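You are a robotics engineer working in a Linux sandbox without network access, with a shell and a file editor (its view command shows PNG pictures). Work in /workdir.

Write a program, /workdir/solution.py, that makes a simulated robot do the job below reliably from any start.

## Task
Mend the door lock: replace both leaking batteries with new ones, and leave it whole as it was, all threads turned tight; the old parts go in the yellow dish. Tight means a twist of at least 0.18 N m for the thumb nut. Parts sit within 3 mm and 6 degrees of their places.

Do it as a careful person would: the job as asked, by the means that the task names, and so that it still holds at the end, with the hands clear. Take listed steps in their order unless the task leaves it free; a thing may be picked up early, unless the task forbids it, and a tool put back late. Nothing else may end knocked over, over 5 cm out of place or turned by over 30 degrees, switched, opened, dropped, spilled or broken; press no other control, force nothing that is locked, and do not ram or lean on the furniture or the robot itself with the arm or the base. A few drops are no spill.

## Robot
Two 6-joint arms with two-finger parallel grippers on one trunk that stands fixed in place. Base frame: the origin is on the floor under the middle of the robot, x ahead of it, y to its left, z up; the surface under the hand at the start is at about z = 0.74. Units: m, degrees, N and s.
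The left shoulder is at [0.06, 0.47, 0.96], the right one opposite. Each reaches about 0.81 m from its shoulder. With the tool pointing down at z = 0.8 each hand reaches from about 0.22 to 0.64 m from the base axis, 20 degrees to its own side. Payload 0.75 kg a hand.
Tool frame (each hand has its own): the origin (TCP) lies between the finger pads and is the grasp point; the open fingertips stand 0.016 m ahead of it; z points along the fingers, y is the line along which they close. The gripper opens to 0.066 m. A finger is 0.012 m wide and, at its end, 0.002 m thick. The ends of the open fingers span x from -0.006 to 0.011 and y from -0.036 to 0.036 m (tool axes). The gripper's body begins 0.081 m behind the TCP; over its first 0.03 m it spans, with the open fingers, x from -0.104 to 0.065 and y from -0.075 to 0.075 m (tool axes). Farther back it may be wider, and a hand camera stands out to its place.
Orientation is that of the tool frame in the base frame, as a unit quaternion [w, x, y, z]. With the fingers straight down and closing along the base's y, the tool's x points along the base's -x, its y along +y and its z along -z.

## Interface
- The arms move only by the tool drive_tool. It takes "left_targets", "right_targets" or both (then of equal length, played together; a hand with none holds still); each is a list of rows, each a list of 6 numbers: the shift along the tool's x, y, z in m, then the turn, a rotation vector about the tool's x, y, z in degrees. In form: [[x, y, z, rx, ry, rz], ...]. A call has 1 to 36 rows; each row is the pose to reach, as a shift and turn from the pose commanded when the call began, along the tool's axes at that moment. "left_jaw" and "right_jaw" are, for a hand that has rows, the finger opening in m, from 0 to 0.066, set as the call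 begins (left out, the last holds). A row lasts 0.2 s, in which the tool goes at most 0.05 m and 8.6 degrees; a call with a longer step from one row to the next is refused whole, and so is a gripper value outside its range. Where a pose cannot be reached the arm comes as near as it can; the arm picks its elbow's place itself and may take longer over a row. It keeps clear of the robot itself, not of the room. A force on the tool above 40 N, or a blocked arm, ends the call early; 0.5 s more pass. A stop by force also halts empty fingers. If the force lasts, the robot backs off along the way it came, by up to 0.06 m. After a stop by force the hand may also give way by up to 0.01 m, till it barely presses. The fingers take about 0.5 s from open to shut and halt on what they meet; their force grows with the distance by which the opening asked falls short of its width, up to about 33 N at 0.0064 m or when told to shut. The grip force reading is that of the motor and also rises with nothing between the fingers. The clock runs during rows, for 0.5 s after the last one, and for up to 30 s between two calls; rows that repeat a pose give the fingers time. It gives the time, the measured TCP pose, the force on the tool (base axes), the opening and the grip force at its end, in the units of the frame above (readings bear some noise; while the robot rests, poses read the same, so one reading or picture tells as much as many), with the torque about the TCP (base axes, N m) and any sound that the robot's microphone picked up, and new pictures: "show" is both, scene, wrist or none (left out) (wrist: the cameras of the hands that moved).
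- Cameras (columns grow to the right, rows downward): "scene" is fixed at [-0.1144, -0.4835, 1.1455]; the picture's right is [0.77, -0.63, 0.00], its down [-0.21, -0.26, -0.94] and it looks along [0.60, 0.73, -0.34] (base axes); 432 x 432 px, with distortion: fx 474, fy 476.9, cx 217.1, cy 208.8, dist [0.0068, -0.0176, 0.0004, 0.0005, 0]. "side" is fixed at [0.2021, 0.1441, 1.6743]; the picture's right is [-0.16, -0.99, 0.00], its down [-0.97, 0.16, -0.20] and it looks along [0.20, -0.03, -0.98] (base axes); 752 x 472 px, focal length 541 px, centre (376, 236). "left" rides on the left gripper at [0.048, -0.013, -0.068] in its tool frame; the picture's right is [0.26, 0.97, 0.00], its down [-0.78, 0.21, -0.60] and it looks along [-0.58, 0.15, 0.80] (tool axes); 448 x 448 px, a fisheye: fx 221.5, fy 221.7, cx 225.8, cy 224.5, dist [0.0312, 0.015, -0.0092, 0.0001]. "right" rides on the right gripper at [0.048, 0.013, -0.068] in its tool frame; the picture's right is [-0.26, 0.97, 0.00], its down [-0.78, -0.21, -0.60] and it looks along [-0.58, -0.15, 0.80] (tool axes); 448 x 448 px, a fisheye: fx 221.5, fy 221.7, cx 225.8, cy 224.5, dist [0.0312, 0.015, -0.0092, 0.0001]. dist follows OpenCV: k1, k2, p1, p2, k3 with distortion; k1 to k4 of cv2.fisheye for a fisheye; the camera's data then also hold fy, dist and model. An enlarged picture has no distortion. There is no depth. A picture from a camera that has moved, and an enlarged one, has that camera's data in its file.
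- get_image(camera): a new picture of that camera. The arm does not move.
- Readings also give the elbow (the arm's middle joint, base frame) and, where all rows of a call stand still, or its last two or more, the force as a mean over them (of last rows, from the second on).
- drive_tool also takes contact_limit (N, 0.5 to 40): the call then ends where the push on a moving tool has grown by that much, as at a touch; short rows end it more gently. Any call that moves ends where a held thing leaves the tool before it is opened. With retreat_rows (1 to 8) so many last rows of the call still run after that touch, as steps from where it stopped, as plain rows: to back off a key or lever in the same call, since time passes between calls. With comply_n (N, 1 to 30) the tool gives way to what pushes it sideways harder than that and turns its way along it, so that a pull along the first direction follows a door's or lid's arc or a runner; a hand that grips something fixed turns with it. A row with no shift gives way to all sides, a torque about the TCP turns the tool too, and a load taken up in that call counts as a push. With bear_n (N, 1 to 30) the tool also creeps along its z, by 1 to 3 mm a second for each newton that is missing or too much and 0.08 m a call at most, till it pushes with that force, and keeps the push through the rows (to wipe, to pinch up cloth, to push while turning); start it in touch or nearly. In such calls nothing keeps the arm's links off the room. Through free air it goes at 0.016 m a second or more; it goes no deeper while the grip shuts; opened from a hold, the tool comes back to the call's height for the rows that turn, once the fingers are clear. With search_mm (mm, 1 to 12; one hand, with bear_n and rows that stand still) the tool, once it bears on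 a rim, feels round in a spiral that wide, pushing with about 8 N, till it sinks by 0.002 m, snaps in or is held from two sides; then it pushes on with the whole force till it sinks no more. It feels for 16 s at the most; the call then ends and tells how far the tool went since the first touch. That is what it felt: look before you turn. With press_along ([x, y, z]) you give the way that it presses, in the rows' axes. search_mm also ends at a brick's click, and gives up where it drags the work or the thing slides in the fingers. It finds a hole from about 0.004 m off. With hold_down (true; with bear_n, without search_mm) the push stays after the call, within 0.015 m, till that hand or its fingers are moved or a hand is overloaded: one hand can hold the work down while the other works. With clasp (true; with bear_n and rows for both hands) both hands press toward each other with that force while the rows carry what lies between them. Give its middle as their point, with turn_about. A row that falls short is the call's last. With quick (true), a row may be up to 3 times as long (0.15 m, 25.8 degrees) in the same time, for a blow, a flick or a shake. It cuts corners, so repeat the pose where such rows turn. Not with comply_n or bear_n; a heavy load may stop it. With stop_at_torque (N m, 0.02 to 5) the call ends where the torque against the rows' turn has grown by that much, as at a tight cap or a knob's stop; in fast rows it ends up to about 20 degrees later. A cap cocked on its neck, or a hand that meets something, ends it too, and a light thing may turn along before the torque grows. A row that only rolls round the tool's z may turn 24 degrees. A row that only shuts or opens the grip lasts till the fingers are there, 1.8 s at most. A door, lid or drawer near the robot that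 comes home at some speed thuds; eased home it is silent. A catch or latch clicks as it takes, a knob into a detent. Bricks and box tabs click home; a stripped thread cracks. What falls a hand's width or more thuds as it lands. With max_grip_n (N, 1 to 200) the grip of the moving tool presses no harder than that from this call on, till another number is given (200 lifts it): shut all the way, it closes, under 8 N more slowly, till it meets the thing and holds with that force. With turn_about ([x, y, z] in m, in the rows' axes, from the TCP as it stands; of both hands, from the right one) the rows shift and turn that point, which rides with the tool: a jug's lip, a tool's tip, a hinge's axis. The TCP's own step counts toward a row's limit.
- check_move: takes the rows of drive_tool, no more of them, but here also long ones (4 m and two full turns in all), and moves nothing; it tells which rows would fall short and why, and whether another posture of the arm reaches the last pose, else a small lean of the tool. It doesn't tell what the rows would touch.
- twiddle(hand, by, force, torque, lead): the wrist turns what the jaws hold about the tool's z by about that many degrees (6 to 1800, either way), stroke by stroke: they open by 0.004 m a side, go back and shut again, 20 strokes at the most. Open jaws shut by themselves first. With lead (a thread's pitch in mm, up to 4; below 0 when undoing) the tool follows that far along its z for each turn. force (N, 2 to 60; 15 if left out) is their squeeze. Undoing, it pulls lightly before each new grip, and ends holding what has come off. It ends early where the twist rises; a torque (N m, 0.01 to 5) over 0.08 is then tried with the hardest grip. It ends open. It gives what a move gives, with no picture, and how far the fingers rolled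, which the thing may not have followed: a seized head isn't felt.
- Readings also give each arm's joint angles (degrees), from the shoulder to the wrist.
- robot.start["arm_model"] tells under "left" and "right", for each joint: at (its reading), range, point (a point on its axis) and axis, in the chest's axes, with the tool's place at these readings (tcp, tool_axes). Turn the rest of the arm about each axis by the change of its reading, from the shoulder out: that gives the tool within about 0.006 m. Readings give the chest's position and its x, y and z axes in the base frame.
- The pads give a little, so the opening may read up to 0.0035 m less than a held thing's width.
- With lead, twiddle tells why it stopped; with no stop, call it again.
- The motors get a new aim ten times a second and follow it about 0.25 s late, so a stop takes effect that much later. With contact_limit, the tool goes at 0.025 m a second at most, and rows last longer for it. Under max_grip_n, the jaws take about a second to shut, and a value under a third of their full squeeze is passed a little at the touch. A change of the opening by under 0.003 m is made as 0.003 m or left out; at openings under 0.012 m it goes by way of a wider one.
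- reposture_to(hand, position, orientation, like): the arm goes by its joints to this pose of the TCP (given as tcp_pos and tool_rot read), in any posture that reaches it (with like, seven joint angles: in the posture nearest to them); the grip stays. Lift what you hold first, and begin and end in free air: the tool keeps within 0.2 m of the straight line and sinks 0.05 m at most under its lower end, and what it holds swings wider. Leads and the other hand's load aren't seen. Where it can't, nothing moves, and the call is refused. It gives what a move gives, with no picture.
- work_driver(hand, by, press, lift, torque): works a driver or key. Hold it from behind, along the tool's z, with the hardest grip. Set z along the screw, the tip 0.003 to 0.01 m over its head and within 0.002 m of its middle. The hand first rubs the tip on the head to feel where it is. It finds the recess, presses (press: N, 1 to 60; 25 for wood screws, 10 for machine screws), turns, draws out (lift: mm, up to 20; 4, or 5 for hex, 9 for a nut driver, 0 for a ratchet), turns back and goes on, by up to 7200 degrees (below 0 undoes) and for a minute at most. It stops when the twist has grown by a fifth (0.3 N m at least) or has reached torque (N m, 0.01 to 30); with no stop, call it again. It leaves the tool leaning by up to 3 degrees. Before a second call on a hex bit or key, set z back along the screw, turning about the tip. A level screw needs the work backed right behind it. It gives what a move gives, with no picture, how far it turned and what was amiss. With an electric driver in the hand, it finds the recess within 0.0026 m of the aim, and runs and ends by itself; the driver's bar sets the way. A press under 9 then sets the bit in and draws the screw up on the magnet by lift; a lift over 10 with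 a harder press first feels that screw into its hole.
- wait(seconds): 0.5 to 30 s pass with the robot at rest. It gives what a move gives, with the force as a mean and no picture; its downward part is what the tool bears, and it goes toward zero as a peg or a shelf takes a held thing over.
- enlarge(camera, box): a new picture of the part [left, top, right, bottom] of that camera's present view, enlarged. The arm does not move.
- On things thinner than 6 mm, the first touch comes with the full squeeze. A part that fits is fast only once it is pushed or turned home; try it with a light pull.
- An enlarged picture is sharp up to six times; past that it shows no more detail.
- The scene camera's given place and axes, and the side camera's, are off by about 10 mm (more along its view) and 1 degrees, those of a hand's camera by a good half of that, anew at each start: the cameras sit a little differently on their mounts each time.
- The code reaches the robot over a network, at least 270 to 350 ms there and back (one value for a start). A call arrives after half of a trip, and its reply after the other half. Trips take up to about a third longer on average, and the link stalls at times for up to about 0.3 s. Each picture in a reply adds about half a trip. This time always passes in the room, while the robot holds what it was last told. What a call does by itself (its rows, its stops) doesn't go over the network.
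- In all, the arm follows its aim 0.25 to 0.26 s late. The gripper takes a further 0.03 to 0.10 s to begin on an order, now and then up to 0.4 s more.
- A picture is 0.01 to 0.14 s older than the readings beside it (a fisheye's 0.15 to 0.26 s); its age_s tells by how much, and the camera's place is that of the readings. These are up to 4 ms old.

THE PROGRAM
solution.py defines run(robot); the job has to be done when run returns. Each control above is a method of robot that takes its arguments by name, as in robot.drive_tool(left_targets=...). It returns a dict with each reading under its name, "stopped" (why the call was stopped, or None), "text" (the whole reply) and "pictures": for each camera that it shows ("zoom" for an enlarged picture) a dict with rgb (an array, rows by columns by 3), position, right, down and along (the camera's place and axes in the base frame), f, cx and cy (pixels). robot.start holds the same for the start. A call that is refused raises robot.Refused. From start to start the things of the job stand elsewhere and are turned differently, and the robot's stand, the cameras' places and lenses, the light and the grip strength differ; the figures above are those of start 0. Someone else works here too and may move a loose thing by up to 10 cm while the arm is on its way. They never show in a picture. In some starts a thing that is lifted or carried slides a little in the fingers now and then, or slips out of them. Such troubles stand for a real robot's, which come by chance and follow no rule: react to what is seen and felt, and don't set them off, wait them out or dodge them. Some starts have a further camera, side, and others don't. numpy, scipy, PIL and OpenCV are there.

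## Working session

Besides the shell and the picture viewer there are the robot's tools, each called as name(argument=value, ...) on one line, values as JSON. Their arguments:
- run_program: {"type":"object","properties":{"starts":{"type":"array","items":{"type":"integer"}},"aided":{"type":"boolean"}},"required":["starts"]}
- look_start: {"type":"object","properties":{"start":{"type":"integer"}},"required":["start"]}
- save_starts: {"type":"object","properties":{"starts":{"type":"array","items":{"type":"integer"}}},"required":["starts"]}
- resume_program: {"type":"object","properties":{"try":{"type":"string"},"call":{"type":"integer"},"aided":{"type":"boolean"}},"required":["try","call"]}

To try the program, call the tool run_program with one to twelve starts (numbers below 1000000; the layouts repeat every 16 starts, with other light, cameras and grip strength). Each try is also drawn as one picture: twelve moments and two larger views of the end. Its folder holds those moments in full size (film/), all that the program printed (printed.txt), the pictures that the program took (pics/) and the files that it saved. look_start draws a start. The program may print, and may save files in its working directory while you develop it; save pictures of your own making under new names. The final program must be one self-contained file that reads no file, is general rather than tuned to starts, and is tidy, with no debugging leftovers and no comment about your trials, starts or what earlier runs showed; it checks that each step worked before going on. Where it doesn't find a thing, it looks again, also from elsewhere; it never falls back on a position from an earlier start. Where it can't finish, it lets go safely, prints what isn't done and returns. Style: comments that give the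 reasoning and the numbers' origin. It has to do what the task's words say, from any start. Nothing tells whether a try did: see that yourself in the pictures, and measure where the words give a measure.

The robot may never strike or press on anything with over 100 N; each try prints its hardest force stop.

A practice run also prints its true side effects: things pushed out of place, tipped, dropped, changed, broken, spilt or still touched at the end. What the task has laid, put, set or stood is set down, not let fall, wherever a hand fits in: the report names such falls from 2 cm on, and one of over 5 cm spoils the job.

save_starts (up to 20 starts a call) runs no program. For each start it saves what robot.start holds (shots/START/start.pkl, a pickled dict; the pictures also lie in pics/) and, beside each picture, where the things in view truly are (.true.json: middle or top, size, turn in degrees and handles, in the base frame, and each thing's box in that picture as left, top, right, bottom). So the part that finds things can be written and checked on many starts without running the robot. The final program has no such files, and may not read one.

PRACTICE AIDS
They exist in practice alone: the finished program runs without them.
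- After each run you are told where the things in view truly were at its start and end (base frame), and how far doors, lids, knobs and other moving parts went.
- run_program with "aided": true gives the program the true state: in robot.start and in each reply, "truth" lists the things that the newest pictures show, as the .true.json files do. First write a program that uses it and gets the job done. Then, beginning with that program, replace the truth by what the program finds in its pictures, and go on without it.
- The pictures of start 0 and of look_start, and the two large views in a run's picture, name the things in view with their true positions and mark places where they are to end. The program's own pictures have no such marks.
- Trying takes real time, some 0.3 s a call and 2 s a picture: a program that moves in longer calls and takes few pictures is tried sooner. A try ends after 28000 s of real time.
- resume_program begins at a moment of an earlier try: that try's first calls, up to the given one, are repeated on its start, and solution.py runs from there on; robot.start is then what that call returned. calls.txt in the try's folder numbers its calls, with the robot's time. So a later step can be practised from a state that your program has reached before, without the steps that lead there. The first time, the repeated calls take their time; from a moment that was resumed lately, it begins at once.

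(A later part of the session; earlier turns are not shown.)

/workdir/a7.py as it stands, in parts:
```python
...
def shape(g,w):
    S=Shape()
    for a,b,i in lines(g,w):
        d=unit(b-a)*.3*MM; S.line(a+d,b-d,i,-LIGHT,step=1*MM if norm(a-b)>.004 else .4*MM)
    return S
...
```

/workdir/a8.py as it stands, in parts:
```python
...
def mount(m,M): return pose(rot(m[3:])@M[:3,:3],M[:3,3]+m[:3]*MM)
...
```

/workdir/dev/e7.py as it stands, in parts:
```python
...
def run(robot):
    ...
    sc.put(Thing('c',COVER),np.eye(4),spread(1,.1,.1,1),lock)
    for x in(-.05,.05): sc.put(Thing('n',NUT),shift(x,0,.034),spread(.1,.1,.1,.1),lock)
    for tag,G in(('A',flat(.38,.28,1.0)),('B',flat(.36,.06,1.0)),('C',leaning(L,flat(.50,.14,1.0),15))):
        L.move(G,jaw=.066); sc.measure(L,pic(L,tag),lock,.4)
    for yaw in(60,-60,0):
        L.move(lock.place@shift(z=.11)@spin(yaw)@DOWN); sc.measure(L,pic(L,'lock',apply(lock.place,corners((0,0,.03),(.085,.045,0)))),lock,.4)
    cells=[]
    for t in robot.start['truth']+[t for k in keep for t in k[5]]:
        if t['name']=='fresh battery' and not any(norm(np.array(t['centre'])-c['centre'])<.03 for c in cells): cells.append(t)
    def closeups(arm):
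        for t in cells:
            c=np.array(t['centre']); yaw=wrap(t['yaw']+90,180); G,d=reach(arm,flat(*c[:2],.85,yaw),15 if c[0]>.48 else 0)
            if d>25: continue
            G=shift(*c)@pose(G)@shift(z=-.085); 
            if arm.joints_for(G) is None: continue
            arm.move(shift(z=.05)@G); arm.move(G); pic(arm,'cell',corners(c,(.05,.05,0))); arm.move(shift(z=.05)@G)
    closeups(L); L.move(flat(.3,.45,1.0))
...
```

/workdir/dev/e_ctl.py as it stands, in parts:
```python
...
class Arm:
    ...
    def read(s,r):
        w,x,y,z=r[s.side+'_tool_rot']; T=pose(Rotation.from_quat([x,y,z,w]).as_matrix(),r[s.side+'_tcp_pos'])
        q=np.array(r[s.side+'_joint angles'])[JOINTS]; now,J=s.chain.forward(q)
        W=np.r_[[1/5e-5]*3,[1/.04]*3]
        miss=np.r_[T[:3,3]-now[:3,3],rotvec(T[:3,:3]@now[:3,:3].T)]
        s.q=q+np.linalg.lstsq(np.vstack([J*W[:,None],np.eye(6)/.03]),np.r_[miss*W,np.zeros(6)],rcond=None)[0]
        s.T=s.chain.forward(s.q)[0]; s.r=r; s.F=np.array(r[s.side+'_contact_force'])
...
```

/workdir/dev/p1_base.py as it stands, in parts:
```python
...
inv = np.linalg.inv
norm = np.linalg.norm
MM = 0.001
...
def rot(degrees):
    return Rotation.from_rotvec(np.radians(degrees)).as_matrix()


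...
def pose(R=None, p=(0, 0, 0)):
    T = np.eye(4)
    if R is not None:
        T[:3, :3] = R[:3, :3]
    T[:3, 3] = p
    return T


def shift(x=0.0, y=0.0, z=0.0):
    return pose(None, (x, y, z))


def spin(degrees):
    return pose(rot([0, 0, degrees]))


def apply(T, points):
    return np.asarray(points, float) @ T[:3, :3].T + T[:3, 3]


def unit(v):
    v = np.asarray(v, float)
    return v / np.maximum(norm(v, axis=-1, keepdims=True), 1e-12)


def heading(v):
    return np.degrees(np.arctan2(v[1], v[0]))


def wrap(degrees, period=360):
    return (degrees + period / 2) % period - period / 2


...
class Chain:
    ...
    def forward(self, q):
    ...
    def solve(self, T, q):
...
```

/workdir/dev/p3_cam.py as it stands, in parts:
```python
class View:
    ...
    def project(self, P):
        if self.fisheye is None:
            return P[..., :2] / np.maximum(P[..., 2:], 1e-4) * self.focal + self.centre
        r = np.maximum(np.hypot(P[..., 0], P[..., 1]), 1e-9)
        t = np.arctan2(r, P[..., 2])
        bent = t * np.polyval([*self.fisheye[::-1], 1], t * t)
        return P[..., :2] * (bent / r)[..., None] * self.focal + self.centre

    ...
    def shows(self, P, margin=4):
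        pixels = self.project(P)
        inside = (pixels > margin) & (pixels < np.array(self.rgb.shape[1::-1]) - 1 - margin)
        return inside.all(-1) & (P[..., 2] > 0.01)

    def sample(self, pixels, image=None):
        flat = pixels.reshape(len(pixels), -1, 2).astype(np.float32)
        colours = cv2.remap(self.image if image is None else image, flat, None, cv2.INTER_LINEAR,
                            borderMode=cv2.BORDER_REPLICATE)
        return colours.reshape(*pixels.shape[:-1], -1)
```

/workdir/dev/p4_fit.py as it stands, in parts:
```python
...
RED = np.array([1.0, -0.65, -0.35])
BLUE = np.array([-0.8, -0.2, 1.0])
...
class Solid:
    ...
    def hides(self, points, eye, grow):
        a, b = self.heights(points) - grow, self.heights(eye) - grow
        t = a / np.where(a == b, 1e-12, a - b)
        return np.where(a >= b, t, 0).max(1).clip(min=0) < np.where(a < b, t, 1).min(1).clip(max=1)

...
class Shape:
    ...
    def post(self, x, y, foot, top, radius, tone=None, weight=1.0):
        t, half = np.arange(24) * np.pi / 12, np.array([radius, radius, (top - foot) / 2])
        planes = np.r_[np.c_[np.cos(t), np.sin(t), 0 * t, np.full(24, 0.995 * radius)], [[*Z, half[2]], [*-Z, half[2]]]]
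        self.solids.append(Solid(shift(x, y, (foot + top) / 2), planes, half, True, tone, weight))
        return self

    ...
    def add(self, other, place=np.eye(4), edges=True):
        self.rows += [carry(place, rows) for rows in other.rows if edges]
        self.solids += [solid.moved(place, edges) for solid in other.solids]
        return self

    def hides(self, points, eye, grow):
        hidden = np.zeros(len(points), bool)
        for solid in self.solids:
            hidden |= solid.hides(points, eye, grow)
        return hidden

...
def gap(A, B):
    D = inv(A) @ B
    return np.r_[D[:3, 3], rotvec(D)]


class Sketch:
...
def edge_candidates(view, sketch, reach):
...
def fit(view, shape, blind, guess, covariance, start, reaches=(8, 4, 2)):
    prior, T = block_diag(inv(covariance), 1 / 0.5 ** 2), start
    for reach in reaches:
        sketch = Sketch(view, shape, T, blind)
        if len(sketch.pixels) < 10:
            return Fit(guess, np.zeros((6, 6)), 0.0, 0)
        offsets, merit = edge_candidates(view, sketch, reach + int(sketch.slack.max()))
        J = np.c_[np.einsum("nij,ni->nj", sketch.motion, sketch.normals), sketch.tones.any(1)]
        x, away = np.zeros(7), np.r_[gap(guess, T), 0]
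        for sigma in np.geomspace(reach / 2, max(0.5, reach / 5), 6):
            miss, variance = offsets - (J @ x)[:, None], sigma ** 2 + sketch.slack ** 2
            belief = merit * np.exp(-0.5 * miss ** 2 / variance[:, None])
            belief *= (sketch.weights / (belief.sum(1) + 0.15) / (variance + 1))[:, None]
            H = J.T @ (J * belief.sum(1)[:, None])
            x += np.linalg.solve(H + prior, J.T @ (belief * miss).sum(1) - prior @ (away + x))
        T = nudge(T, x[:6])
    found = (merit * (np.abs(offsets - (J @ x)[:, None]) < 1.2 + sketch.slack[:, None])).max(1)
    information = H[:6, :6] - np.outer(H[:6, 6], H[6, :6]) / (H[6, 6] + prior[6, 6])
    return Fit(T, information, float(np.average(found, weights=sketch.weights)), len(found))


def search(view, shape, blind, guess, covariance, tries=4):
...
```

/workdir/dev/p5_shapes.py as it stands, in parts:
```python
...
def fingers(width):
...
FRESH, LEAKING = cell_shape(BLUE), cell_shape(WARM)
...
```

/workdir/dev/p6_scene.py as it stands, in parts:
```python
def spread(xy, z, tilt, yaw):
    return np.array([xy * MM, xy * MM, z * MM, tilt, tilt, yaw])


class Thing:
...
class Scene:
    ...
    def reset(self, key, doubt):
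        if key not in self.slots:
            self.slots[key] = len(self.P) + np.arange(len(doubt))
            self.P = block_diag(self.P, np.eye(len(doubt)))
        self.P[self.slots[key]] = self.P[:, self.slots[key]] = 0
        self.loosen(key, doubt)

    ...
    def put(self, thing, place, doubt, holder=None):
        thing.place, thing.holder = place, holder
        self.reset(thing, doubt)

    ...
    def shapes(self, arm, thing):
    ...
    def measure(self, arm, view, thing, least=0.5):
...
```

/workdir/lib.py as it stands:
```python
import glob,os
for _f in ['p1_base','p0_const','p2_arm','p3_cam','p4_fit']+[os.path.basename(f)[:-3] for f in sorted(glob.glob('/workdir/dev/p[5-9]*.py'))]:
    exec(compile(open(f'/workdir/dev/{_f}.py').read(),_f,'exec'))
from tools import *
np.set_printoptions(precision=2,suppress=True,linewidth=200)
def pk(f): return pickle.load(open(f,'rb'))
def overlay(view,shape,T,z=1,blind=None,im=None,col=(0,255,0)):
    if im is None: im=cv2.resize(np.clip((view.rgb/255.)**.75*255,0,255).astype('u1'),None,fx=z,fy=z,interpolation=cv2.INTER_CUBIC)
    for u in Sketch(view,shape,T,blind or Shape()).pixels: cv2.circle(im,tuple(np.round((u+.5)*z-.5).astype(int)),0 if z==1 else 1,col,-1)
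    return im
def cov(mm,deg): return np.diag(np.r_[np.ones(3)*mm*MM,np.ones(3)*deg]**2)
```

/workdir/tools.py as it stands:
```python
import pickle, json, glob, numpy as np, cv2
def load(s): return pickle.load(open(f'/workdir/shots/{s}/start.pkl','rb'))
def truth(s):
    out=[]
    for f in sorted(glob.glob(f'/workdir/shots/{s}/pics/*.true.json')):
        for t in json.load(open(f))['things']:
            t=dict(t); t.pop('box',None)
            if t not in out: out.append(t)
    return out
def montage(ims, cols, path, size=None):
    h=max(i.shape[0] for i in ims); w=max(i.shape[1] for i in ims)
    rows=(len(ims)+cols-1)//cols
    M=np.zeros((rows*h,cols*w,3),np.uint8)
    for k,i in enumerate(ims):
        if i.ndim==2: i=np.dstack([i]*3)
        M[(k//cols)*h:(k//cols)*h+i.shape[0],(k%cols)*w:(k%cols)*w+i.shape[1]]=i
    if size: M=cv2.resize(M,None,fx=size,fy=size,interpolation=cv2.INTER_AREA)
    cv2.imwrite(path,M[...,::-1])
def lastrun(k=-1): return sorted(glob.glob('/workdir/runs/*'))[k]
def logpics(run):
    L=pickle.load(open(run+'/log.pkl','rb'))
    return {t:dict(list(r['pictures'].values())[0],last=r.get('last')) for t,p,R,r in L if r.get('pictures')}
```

```bash
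cd /workdir; for s in 32 33 34 35 36 37 38 39; do echo $s $(grep see runs/015_start$s/log.txt | awk '{print $3 substr($4,1,1) $6}'); tail -1 runs/015_start$s/log.txt; done; grep -h "#[0-9]* [a-z_]*:" runs/015_start*/log.txt | cut -c1-200 | head; python3 -c "
from lib import *
ims=[]
for s in(32,35,37):
    keep,st,cal,W=pk(f'runs/015_start{s}/keep.pkl')
    ims+=[pk(f'runs/015_start{s}/raw_%04d.pkl'%k[1])['rgb'] for k in keep if k[0] in'ABCD']
montage(ims,4,'m.png')"
```

```text
32 lf0.96 lf0.81 rf0.90 rf0.92 ll0.90 ll0.86 ll0.97 ll0.94 ll0.90 ll0.94 rl0.74 rl0.98
[ 0.19 -0.21  0.35 -1.97  2.01 -1.79] [-0.04  1.15  0.49  2.3  -1.12  5.33]
33 lf0.73 lf0.89 rf0.91 rf0.76 ll0.95 ll0.89 ll0.80 ll0.98 ll0.91 ll0.95 rl0.88 rl0.90
[ 0.23  0.36 -0.25 -3.41  1.69 -1.81] [-1.07  0.39  0.72  4.76 -2.24 -1.6 ]
34 lf0.94 lf0.91 rf0.96 rf0.77 ll0.97 ll0.94 ll0.88 ll0.99 ll0.91 ll0.98 rl0.84 rl0.81
[-0.11  0.84 -1.17 -0.82  2.33 -1.52] [ 0.44  0.74  0.43  0.67 -1.06  1.79]
35 lf0.91 lf0.95 rf0.93 rf0.92 ll0.97 ll0.93 ll0.97 ll0.99 ll0.91 ll0.98 rl0.93 rl0.89
[-2.06  0.38 -0.63  2.97  1.83 -2.26] [ 0.21  1.02  1.14 -0.51 -3.51  1.63]
36 lf0.92 lf0.82 rf0.87 rf0.92 ll0.85 ll0.77 ll0.67 ll0.93 ll0.85 ll0.81 rl0.97 rl0.00
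[ 0.08  0.59 -0.44  0.74 -1.16  5.19] [-0.16 -0.29  0.04  1.3   1.55  0.08]
37 lf0.95 lf0.76 rf0.81 rf0.88 ll0.93 ll0.92 ll0.00 ll0.93 ll0.76 ll0.91 rl0.57 rl0.00
[ 0.11  0.35 -0.6   1.92 -0.64  2.55] [ 0.47  1.82  0.8  -1.06 -3.21  0.91]
38 lf0.99 lf0.99 rf0.84 rf0.95 ll0.93 ll0.96 ll0.00 ll0.98 ll0.98 ll0.95 rl0.43 rl0.00
[-0.49  0.53  0.12  1.59  2.07 -1.12] [-0.19 -0.42 -0.09  0.57  2.45 -0.58]
39 lf0.95 lf0.96 rf0.85 rf0.98 ll0.94 ll0.95 ll0.78 ll0.99 ll0.91 ll0.98 rl0.95 rl0.00
[-2.41  0.31 -0.86  4.88  2.17 -1.47] [-1.39  0.37  1.41  2.84 -2.53 -3.1 ]
```

View /workdir/m.png

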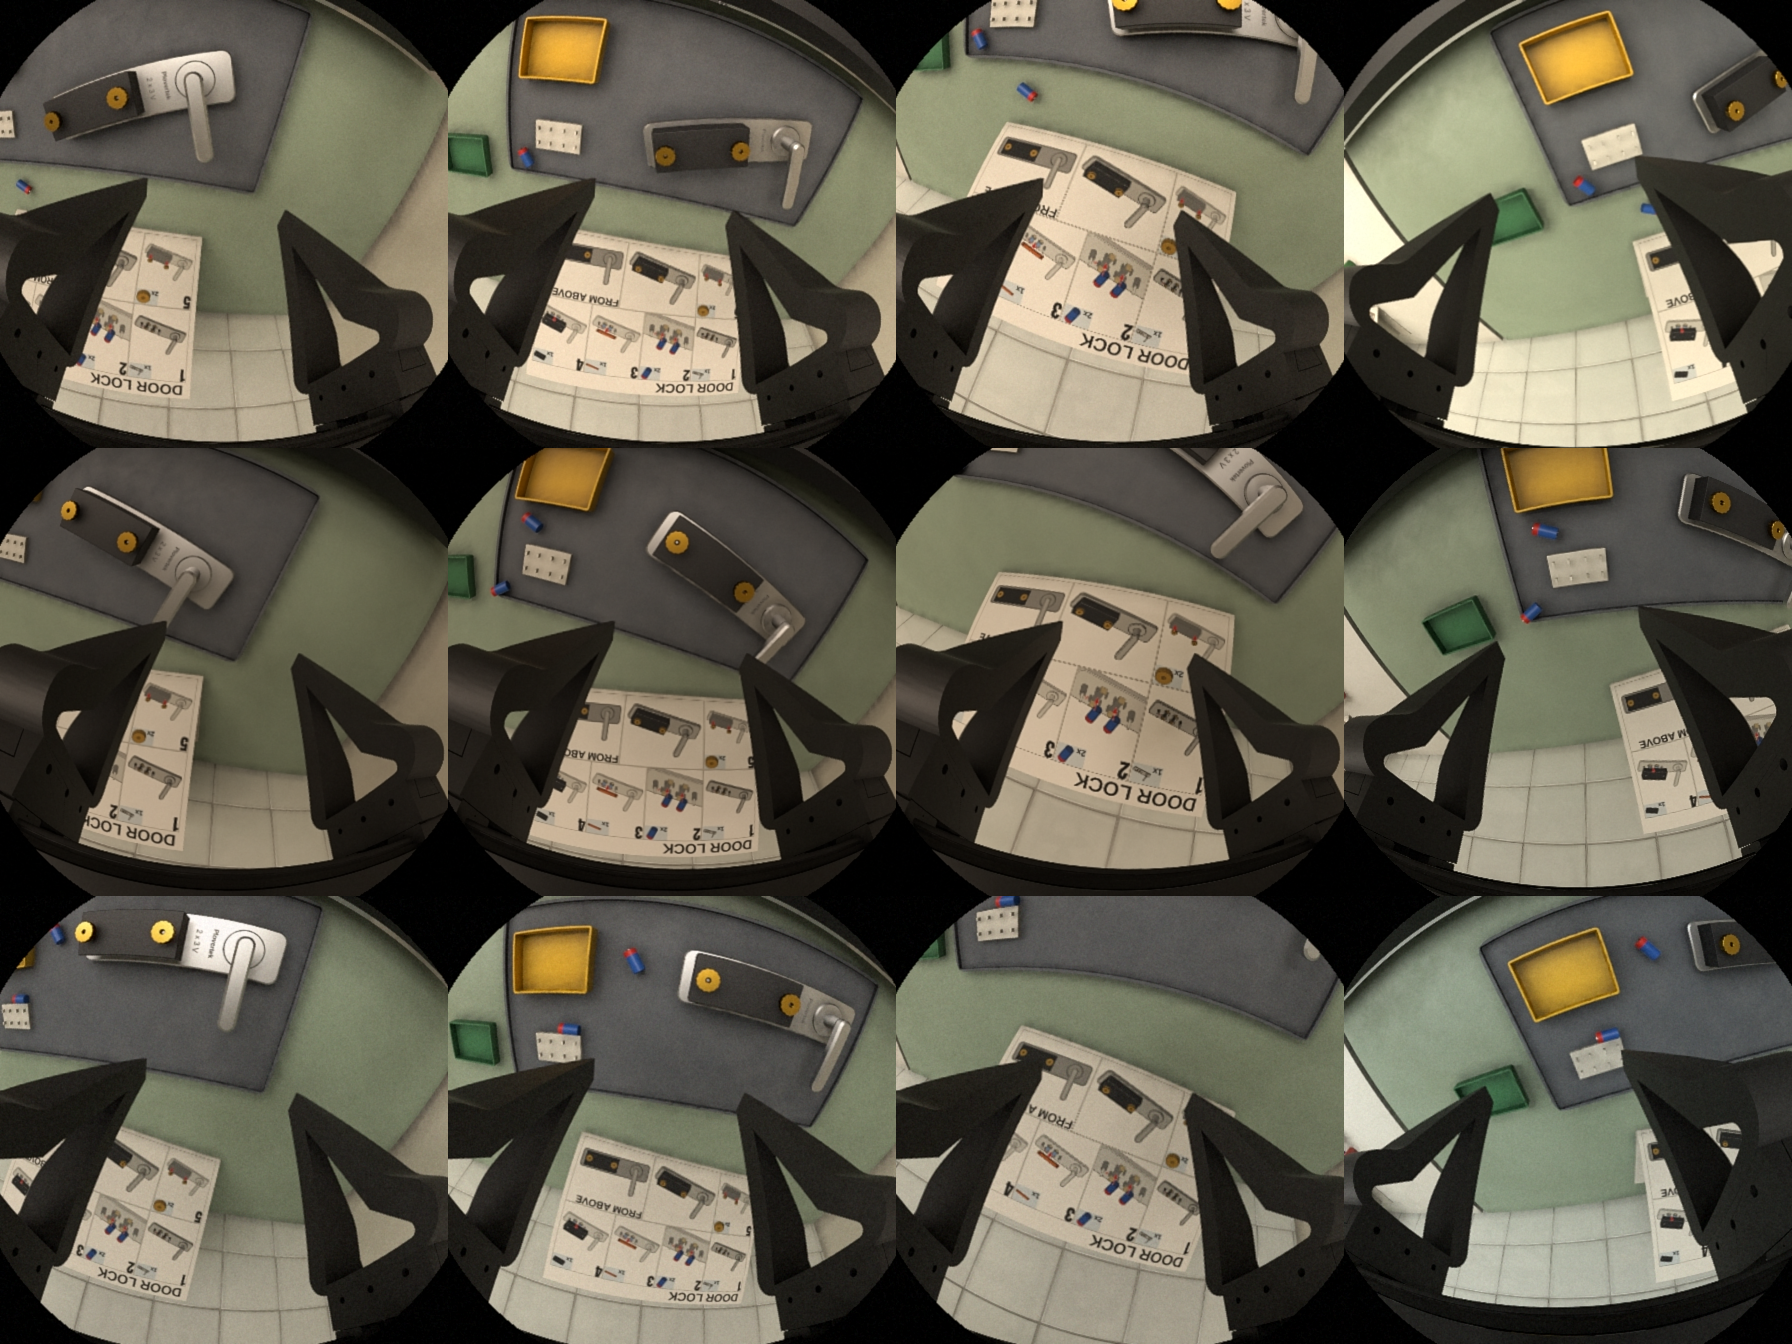

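```bash
cd /workdir && cat > dev/p7_plan.py <<'EOF'


def hue(rgb, name):
    r, g, b = np.moveaxis(rgb + 6.0, -1, 0)
    if name == "blue":
        return (b > 1.7 * r) & (b > 1.2 * g)
    if name == "red":
        return (r > 1.65 * g) & (b > 0.65 * g)
    if name == "orange":
        return (r > 1.55 * g) & (b < 0.65 * g)
    if name == "yellow":
        return (r > 0.93 * g) & (r < 1.7 * g) & (b < 0.6 * g)
    return (g > 1.02 * r - 4) & (g > 1.12 * b)


Blob = namedtuple("Blob", "centre area heading points")


class Plan:
    def __init__(self, shot, z, low, high, step):
        self.low, self.step, self.z = np.array(low), step, z
        xs, ys = np.arange(low[0], high[0], step), np.arange(low[1], high[1], step)
        self.points = np.stack(np.broadcast_arrays(xs[:, None], ys, z), -1)
        P = apply(inv(shot.camera), self.points)
        self.rgb = shot.view.sample(shot.view.project(P))
        self.steepness = -unit(self.points - shot.camera[:3, 3])[..., 2]
        coarse = apply(shot.arm.mount, P[::3, ::3])
        hidden = fingers(shot.width).hides(coarse.reshape(-1, 3), shot.arm.mount[:3, 3], 2 * MM)
        hidden = hidden.reshape(coarse.shape[:2]).repeat(3, 0).repeat(3, 1)[:len(xs), :len(ys)]
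        self.seen = shot.view.shows(P) & (unit(P)[..., 2] > 0.45) & (self.steepness > 0.55) & ~hidden

    def blobs(self, mask, least):
        count, labels = cv2.connectedComponents((mask & self.seen).astype(np.uint8))
        found = []
        for label in np.flatnonzero(np.bincount(labels.ravel())[1:] * self.step ** 2 > least) + 1:
            points = self.points[labels == label]
            axis = np.linalg.eigh(np.cov(points[:, :2].T))[1][:, 1]
            found.append(Blob(points.mean(0), len(points) * self.step ** 2, heading(axis), points))
        return found


class Shot:
    def __init__(self, arm, view):
        self.arm, self.view, self.q, self.width = arm, view, arm.q, arm.width

    @property
    def camera(self):
        return self.arm.chain.forward(self.q + self.arm.offsets)[0] @ self.arm.mount


def spot_cells(plan, body):
    caps, found = plan.points[hue(plan.rgb, "red") & plan.seen], []
    for blob in plan.blobs(hue(plan.rgb, body), 80e-6):
        near = caps[norm(caps - blob.centre, axis=1) < 0.028]
        if blob.area > 900e-6 or len(near) * plan.step ** 2 < 15e-6:
            continue
        middle, cap = np.vstack([blob.points, near]).mean(0), near.mean(0)
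        found.append(shift(*middle) @ spin(heading(cap - blob.centre)))
    return found
EOF
cat > off.py <<'EOF'
from lib import *
import lib
ims=[]
def report(scene, arm, view, thing, guess, found):
    g=gap(guess,found.place); sh,b=scene.shapes(arm,thing); im=overlay(view,sh,found.place,1,b); cv2.putText(im,'%.2f'%found.share,(4,30),0,.6,(255,255,255),1); ims.append(im); scene.last=(found.share,g[:3]*1000,g[3:])
lib.report=report
def scene_of(run):
    keep,st,cal,W=pk(run+'/keep.pkl')
    class Rb: start=st
    sc=Scene(Rb)
    for a in(sc.left,sc.right): a.offsets,a.mount=cal[a.side]; sc.reset(a,np.r_[[.1]*3,[.3]*3,spread(.2,.2,.1,.1)])
    def shots(tags):
        for tag,n,side,q,w,tr in keep:
            if tag in tags:
                a=getattr(sc,side); a.q=q; a.width=w; yield tag,Shot(a,View(pk(run+'/raw_%04d.pkl'%n))),tr
    return sc,shots,W
EOF
cat > a14.py <<'EOF'
from off import *
for run in sorted(glob.glob('runs/015_*')):
    sc,shots,W=scene_of(run); cell=Thing('cell',FRESH)
    for tag,sh,tr in shots(['cell']):
        c=apply(sh.arm.tool,[0,0,.085]); pl=Plan(sh,.754,c[:2]-.06,c[:2]+.06,.7*MM)
        for T in sorted(spot_cells(pl,'blue'),key=lambda T:norm(T[:3,3]-c))[:1]:
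            sc.put(cell,T,np.array([3*MM,3*MM,5*MM,.1,10,10])); sc.measure(sh.arm,sh.view,cell,.3); P=cell.place
            t=min([t for t in tr if t['name']=='fresh battery'],key=lambda t:norm(t['centre']-P[:3,3]))
            print(run[-2:],sh.arm.side,'%.2f'%sc.last[0],(P[:3,3]-t['centre'])*1000,'yaw %.0f'%wrap(heading(P[:,0])-t['yaw']-90),'pitch %.0f'%np.degrees(np.arcsin(P[2,0])),t['tilt'],t['foot_top_z'],sc.last[1:])
montage([i[94:354,94:354] for i in ims],7,'m.png')
EOF
python3 a14.py
```

```text
32 right 0.89 [ -6.82   8.9  -17.06] yaw 1 pitch -9 0 [0.74, 0.757] (array([ 11.9 ,  -2.41, -23.29]), array([-0.08,  8.57, -0.54]))
32 right 0.90 [ -4.65   9.17 -25.74] yaw 1 pitch -2 7 [0.745, 0.764] (array([ -5.44,   0.33, -25.54]), array([0.02, 1.74, 0.2 ]))
33 left 0.88 [  6.63   6.81 -12.07] yaw 0 pitch -1 7 [0.745, 0.764] (array([ -2.32,  -1.19, -11.66]), array([-0.08,  0.86,  0.62]))
33 right 0.82 [  2.81   8.17 -21.35] yaw 1 pitch -1 7 [0.745, 0.764] (array([ -5.71,   0.3 , -21.18]), array([0.06, 0.77, 0.24]))
33 right 0.87 [  1.16   9.31 -19.79] yaw 1 pitch 2 7 [0.745, 0.764] (array([  0.84,   2.24, -19.79]), array([-0.01, -2.02,  0.64]))
34 left 0.93 [  6.43   2.95 -13.03] yaw -1 pitch 0 7 [0.745, 0.764] (array([ -5.67,   2.18, -12.35]), array([0.02, 0.15, 0.33]))
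34 right 0.83 [ -3.17   8.15 -17.04] yaw -2 pitch 2 56 [0.737, 0.76] (array([-10.63,   5.44, -23.33]), array([ 0.14, -1.75, -0.9 ]))
34 right 0.86 [ -1.58   2.47 -20.71] yaw -1 pitch -0 7 [0.745, 0.764] (array([ -5.02,   0.09, -20.43]), array([0.03, 0.22, 0.12]))
35 right 0.87 [  1.59   0.27 -23.72] yaw -1 pitch -1 11 [0.744, 0.764] (array([ -5.51,   1.73, -24.18]), array([ 0.06,  1.15, -0.68]))
35 right 0.93 [ -0.05  -2.65 -26.5 ] yaw 14 pitch 14 47 [0.742, 0.774] (array([  5.01,  -2.94, -23.44]), array([ -0.19, -13.69,   2.23]))
36 left 0.83 [  9.63  -1.14 -17.67] yaw 1 pitch -21 16 [0.745, 0.771] (array([ -5.51,   1.87, -13.99]), array([ 0.05, 21.42,  2.82]))
36 right 0.86 [-1.85  9.51 -9.29] yaw 0 pitch -17 16 [0.745, 0.771] (array([-1.54, -0.93, -5.43]), array([-0.01, 17.06, -2.9 ]))
36 right 0.88 [ -6.1    3.16 -10.02] yaw 179 pitch 2 146 [0.743, 0.766] (array([ -2.39,   1.88, -10.31]), array([-0.31, -1.73, -9.75]))
37 left 0.85 [ -0.14   0.25 -15.46] yaw 0 pitch -1 7 [0.745, 0.764] (array([ -3.54,  -0.89, -15.27]), array([-0.11,  1.6 ,  0.07]))
37 left 0.82 [-2.09 -7.81 -5.84] yaw 2 pitch -5 7 [0.745, 0.764] (array([ 4.09,  1.61, -5.76]), array([0.04, 5.11, 1.15]))
37 right 0.87 [  0.89   1.51 -33.16] yaw 0 pitch -0 7 [0.745, 0.764] (array([ -7.2 ,   3.2 , -33.34]), array([ 0.13,  0.54, -0.04]))
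37 right 0.77 [ -2.14  -0.44 -29.66] yaw 1 pitch 0 7 [0.745, 0.764] (array([  6.59,  -3.16, -31.28]), array([-0.21, -0.62, -0.12]))
38 left 0.91 [ -4.43  -2.7  -14.69] yaw 1 pitch -4 0 [0.74, 0.757] (array([  6.95,  -1.  , -21.22]), array([-0.02,  4.1 , -0.88]))
38 left 0.87 [ -8.64  -4.39 -16.7 ] yaw -180 pitch 1 114 [0.743, 0.766] (array([  2.2 ,   0.21, -16.13]), array([ 0.  , -0.95,  0.88]))
39 left 0.90 [ 7.27  0.07 -8.1 ] yaw 180 pitch 2 124 [0.737, 0.76] (array([ -8.86,  -2.01, -13.98]), array([-0.06, -1.8 ,  1.23]))
39 right 0.90 [  5.17  -1.9  -16.8 ] yaw -1 pitch -8 0 [0.74, 0.757] (array([ 11.68,  -0.82, -23.07]), array([-0.03,  7.38, -0.33]))
```

View /workdir/m.png

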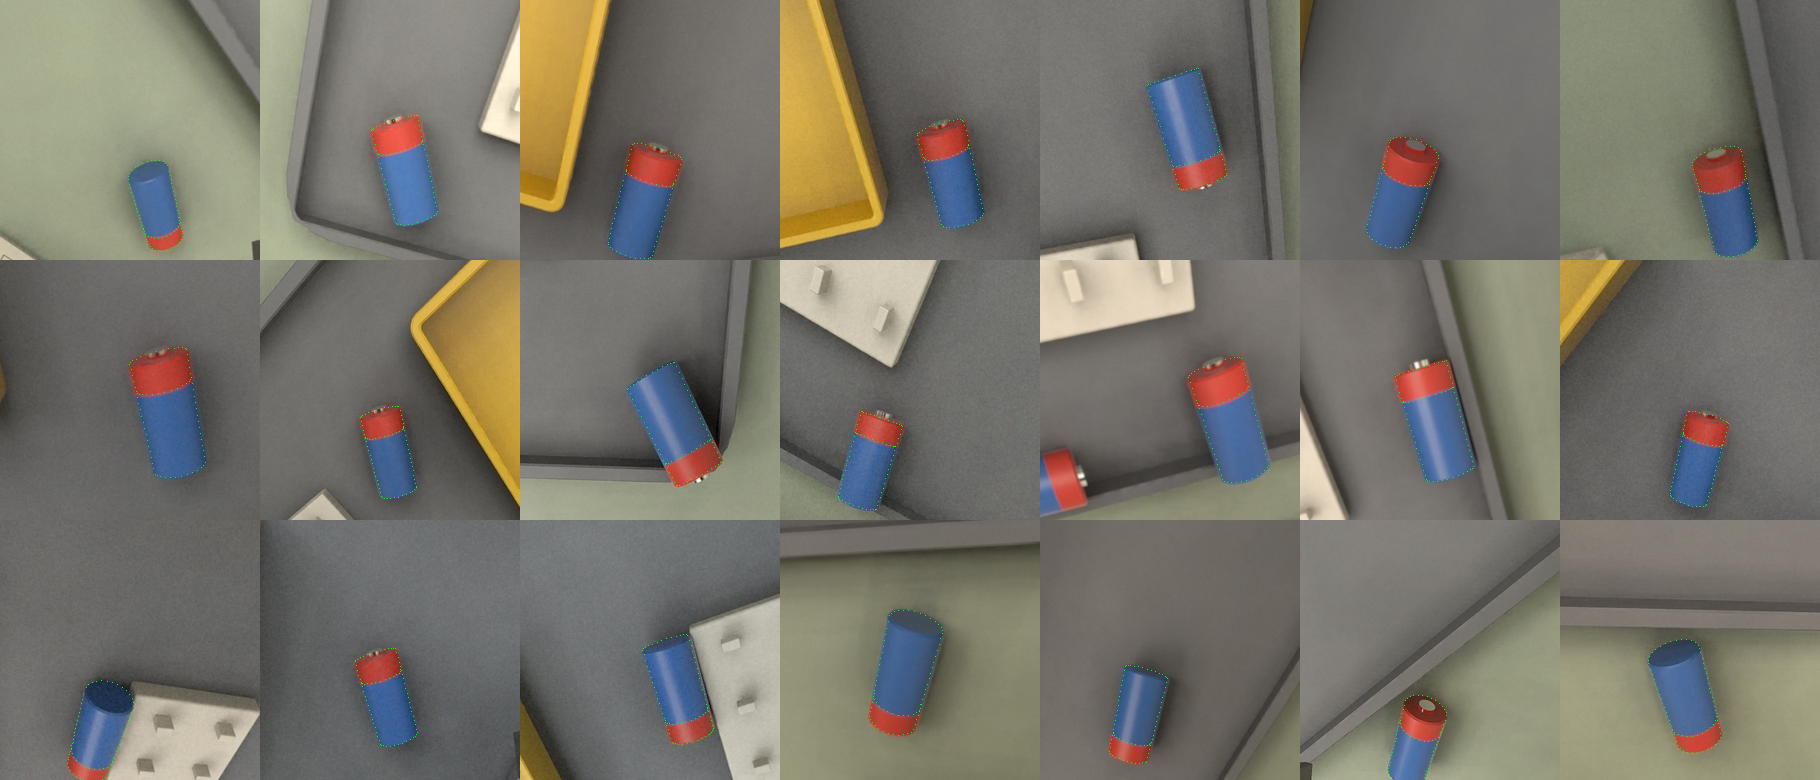

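```bash
cd /workdir && cat > a15.py <<'EOF'
from off import *
def model(r,a,b,c):
    return Shape().add(Shape().post(0,0,a*MM,b*MM,r*MM,BLUE,2).post(0,0,b*MM,c*MM,r*MM,RED,2),pose(rot([0,90,0])))
obs=[]
for run in sorted(glob.glob('runs/015_*')):
    sc,shots,W=scene_of(run)
    for tag,sh,tr in shots(['cell']):
        if sh.arm.side!='left': continue
        c=apply(sh.arm.tool,[0,0,.085]); t=min([t for t in tr if t['name']=='fresh battery'],key=lambda t:norm(t['centre']-c))
        if t['tilt']==16: continue
        z=.7545 if t['centre'][2]>.752 else .7485
        T=min(spot_cells(Plan(sh,z,c[:2]-.06,c[:2]+.06,.7*MM),'blue'),key=lambda T:norm(T[:3,3]-c)); obs.append((sh.view,inv(sh.camera)@T))
for r in(7.9,8.1,8.3,8.5):
  for L in(14.2,14.6,15,15.4):
    print(r,L,end=' ')
    for b in(6,7,8):
        fs=[search(v,model(r,-17,b-2,L),Shape(),T,np.diag(np.array([3*MM,3*MM,.4*MM,.1,.5,10])**2),2) for v,T in obs]
        print('%.2f (%.1f)'%(np.mean([f.share for f in fs]),np.mean([gap(T,f.place)[2]*1000 for f,(v,T) in zip(fs,obs)])),end=' ')
    print()
EOF
python3 a15.py
```

```text
7.9 14.2 0.70 (-0.2) 0.71 (-0.2) 0.76 (0.1) 
7.9 14.6 0.69 (-0.2) 0.70 (-0.2) 0.71 (-0.0) 
7.9 15 0.63 (-0.2) 0.64 (-0.2) 0.71 (-0.0) 
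7.9 15.4 0.59 (-0.0) 0.60 (-0.0) 0.68 (0.1) 
8.1 14.2 0.71 (-0.2) 0.72 (-0.2) 0.77 (0.1) 
8.1 14.6 0.68 (-0.2) 0.69 (-0.3) 0.72 (-0.0) 
8.1 15 0.66 (-0.3) 0.67 (-0.3) 0.72 (-0.0) 
8.1 15.4 0.60 (-0.1) 0.61 (-0.1) 0.69 (0.0) 
8.3 14.2 0.71 (-0.2) 0.72 (-0.2) 0.78 (0.0) 
8.3 14.6 0.68 (-0.3) 0.69 (-0.3) 0.71 (0.0) 
8.3 15 0.67 (-0.3) 0.69 (-0.3) 0.70 (-0.1) 
8.3 15.4 0.61 (-0.3) 0.62 (-0.3) 0.70 (-0.1) 
8.5 14.2 0.70 (-0.2) 0.71 (-0.2) 0.78 (-0.1) 
8.5 14.6 0.70 (-0.4) 0.71 (-0.4) 0.75 (-0.0) 
8.5 15 0.67 (-0.4) 0.68 (-0.4) 0.70 (-0.2) 
8.5 15.4 0.63 (-0.4) 0.63 (-0.4) 0.70 (-0.1) 
```

```bash
cd /workdir && cat >> off.py <<'EOF'
def tune(model,G,obs,S,its=7):
    Ts=[T for v,T in obs]
    for it in range(its):
        M=model(**G); fs=[fit(v,M,Shape(),T0,S,T,(6,4,2)) for (v,T0),T in zip(obs,Ts)]; Ts=[f.place for f in fs]; H=np.eye(len(G))*1.; b=np.zeros(len(G))
        for (v,T0),T in zip(obs,Ts):
            sk=Sketch(v,M,T,Shape()); off,mer=edge_candidates(v,sk,6 if it<3 else 2); bel=mer*np.exp(-.5*(off/(4 if it<3 else 1.2))**2); w=bel.sum(1)/(bel.sum(1)+.15); o=(bel*off).sum(1)/(bel.sum(1)+1e-9); J=[]
            for k in G:
                p2=Sketch(v,model(**{**G,k:G[k]+.002}),T,Shape()).pixels
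                d=p2[None]-sk.pixels[:,None]; i=norm(d,axis=2).argmin(1); d=d[np.arange(len(i)),i]; J.append(np.where(norm(d,axis=1)<.05,(d*sk.normals).sum(1)/.002,0))
            J=np.array(J).T; Jp=np.einsum('nij,ni->nj',sk.motion,sk.normals); A=J.T@(Jp*w[:,None])@inv(Jp.T@(Jp*w[:,None])+inv(S))
            H+=J.T@(J*w[:,None])-A@(Jp.T@(J*w[:,None])); b+=J.T@(w*o)-A@(Jp.T@(w*o)-inv(S)@gap(T0,T))
        for k,d in zip(list(G),np.linalg.solve(H,b)): G[k]=round(float(G[k]+d),2)
        print(G,np.array([f.share for f in fs]))
    return model(**G),Ts
EOF
python3 - <<'EOF'
s=open('/workdir/a15.py').read()
s=s[:s.index('for r in(7.9')].replace('def model(r,a,b,c):','def model(r,h,b):\n    a,c=-h,h')+'''
M,Ts=tune(model,dict(r=8.2,h=15.5,b=7),obs,np.diag(np.array([5*MM,5*MM,.3*MM,.1,.3,10])**2))
print(np.array([gap(T0,T)*[1e3,1e3,1e3,1,1,1] for (v,T0),T in zip(obs,Ts)]))
o=[]
for (v,_),T in zip(obs,Ts):
    c=v.project(T[:3,3]).astype(int)*4; o.append(np.pad(overlay(v,M,T,4),((300,300),(300,300),(0,0)))[c[1]+50:c[1]+550,c[0]+100:c[0]+500])
montage(o[:4],4,'m.png')
'''
open('/workdir/a15.py','w').write(s)
EOF
python3 a15.py
```

```text
{'r': 8.16, 'h': 15.33, 'b': 8.22} [0.69 0.78 0.69 0.66 0.74 0.69 0.76]
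{'r': 8.2, 'h': 15.29, 'b': 8.26} [0.81 0.93 0.88 0.8  0.92 0.87 0.92]
{'r': 8.21, 'h': 15.28, 'b': 8.27} [0.8  0.93 0.87 0.8  0.92 0.87 0.92]
{'r': 8.22, 'h': 15.39, 'b': 8.2} [0.79 0.92 0.87 0.8  0.92 0.87 0.92]
{'r': 8.22, 'h': 15.41, 'b': 8.2} [0.81 0.93 0.88 0.8  0.92 0.87 0.92]
{'r': 8.22, 'h': 15.41, 'b': 8.2} [0.81 0.93 0.86 0.8  0.92 0.87 0.92]
{'r': 8.22, 'h': 15.41, 'b': 8.2} [0.81 0.93 0.86 0.8  0.92 0.87 0.92]
[[ 1.23  0.2   0.18  0.    0.04  0.69]
 [ 1.39 -0.13  0.08 -0.    0.04  0.28]
 [ 0.93  0.06  0.05  0.   -0.03  0.14]
 [-0.93 -0.06 -0.08  0.    0.13 -0.04]
 [-2.59  0.27 -0.21  0.    0.2  -0.51]
 [-1.87 -0.16 -0.04 -0.    0.09  1.19]
 [ 2.22 -0.05  0.02 -0.   -0.    1.17]]
```

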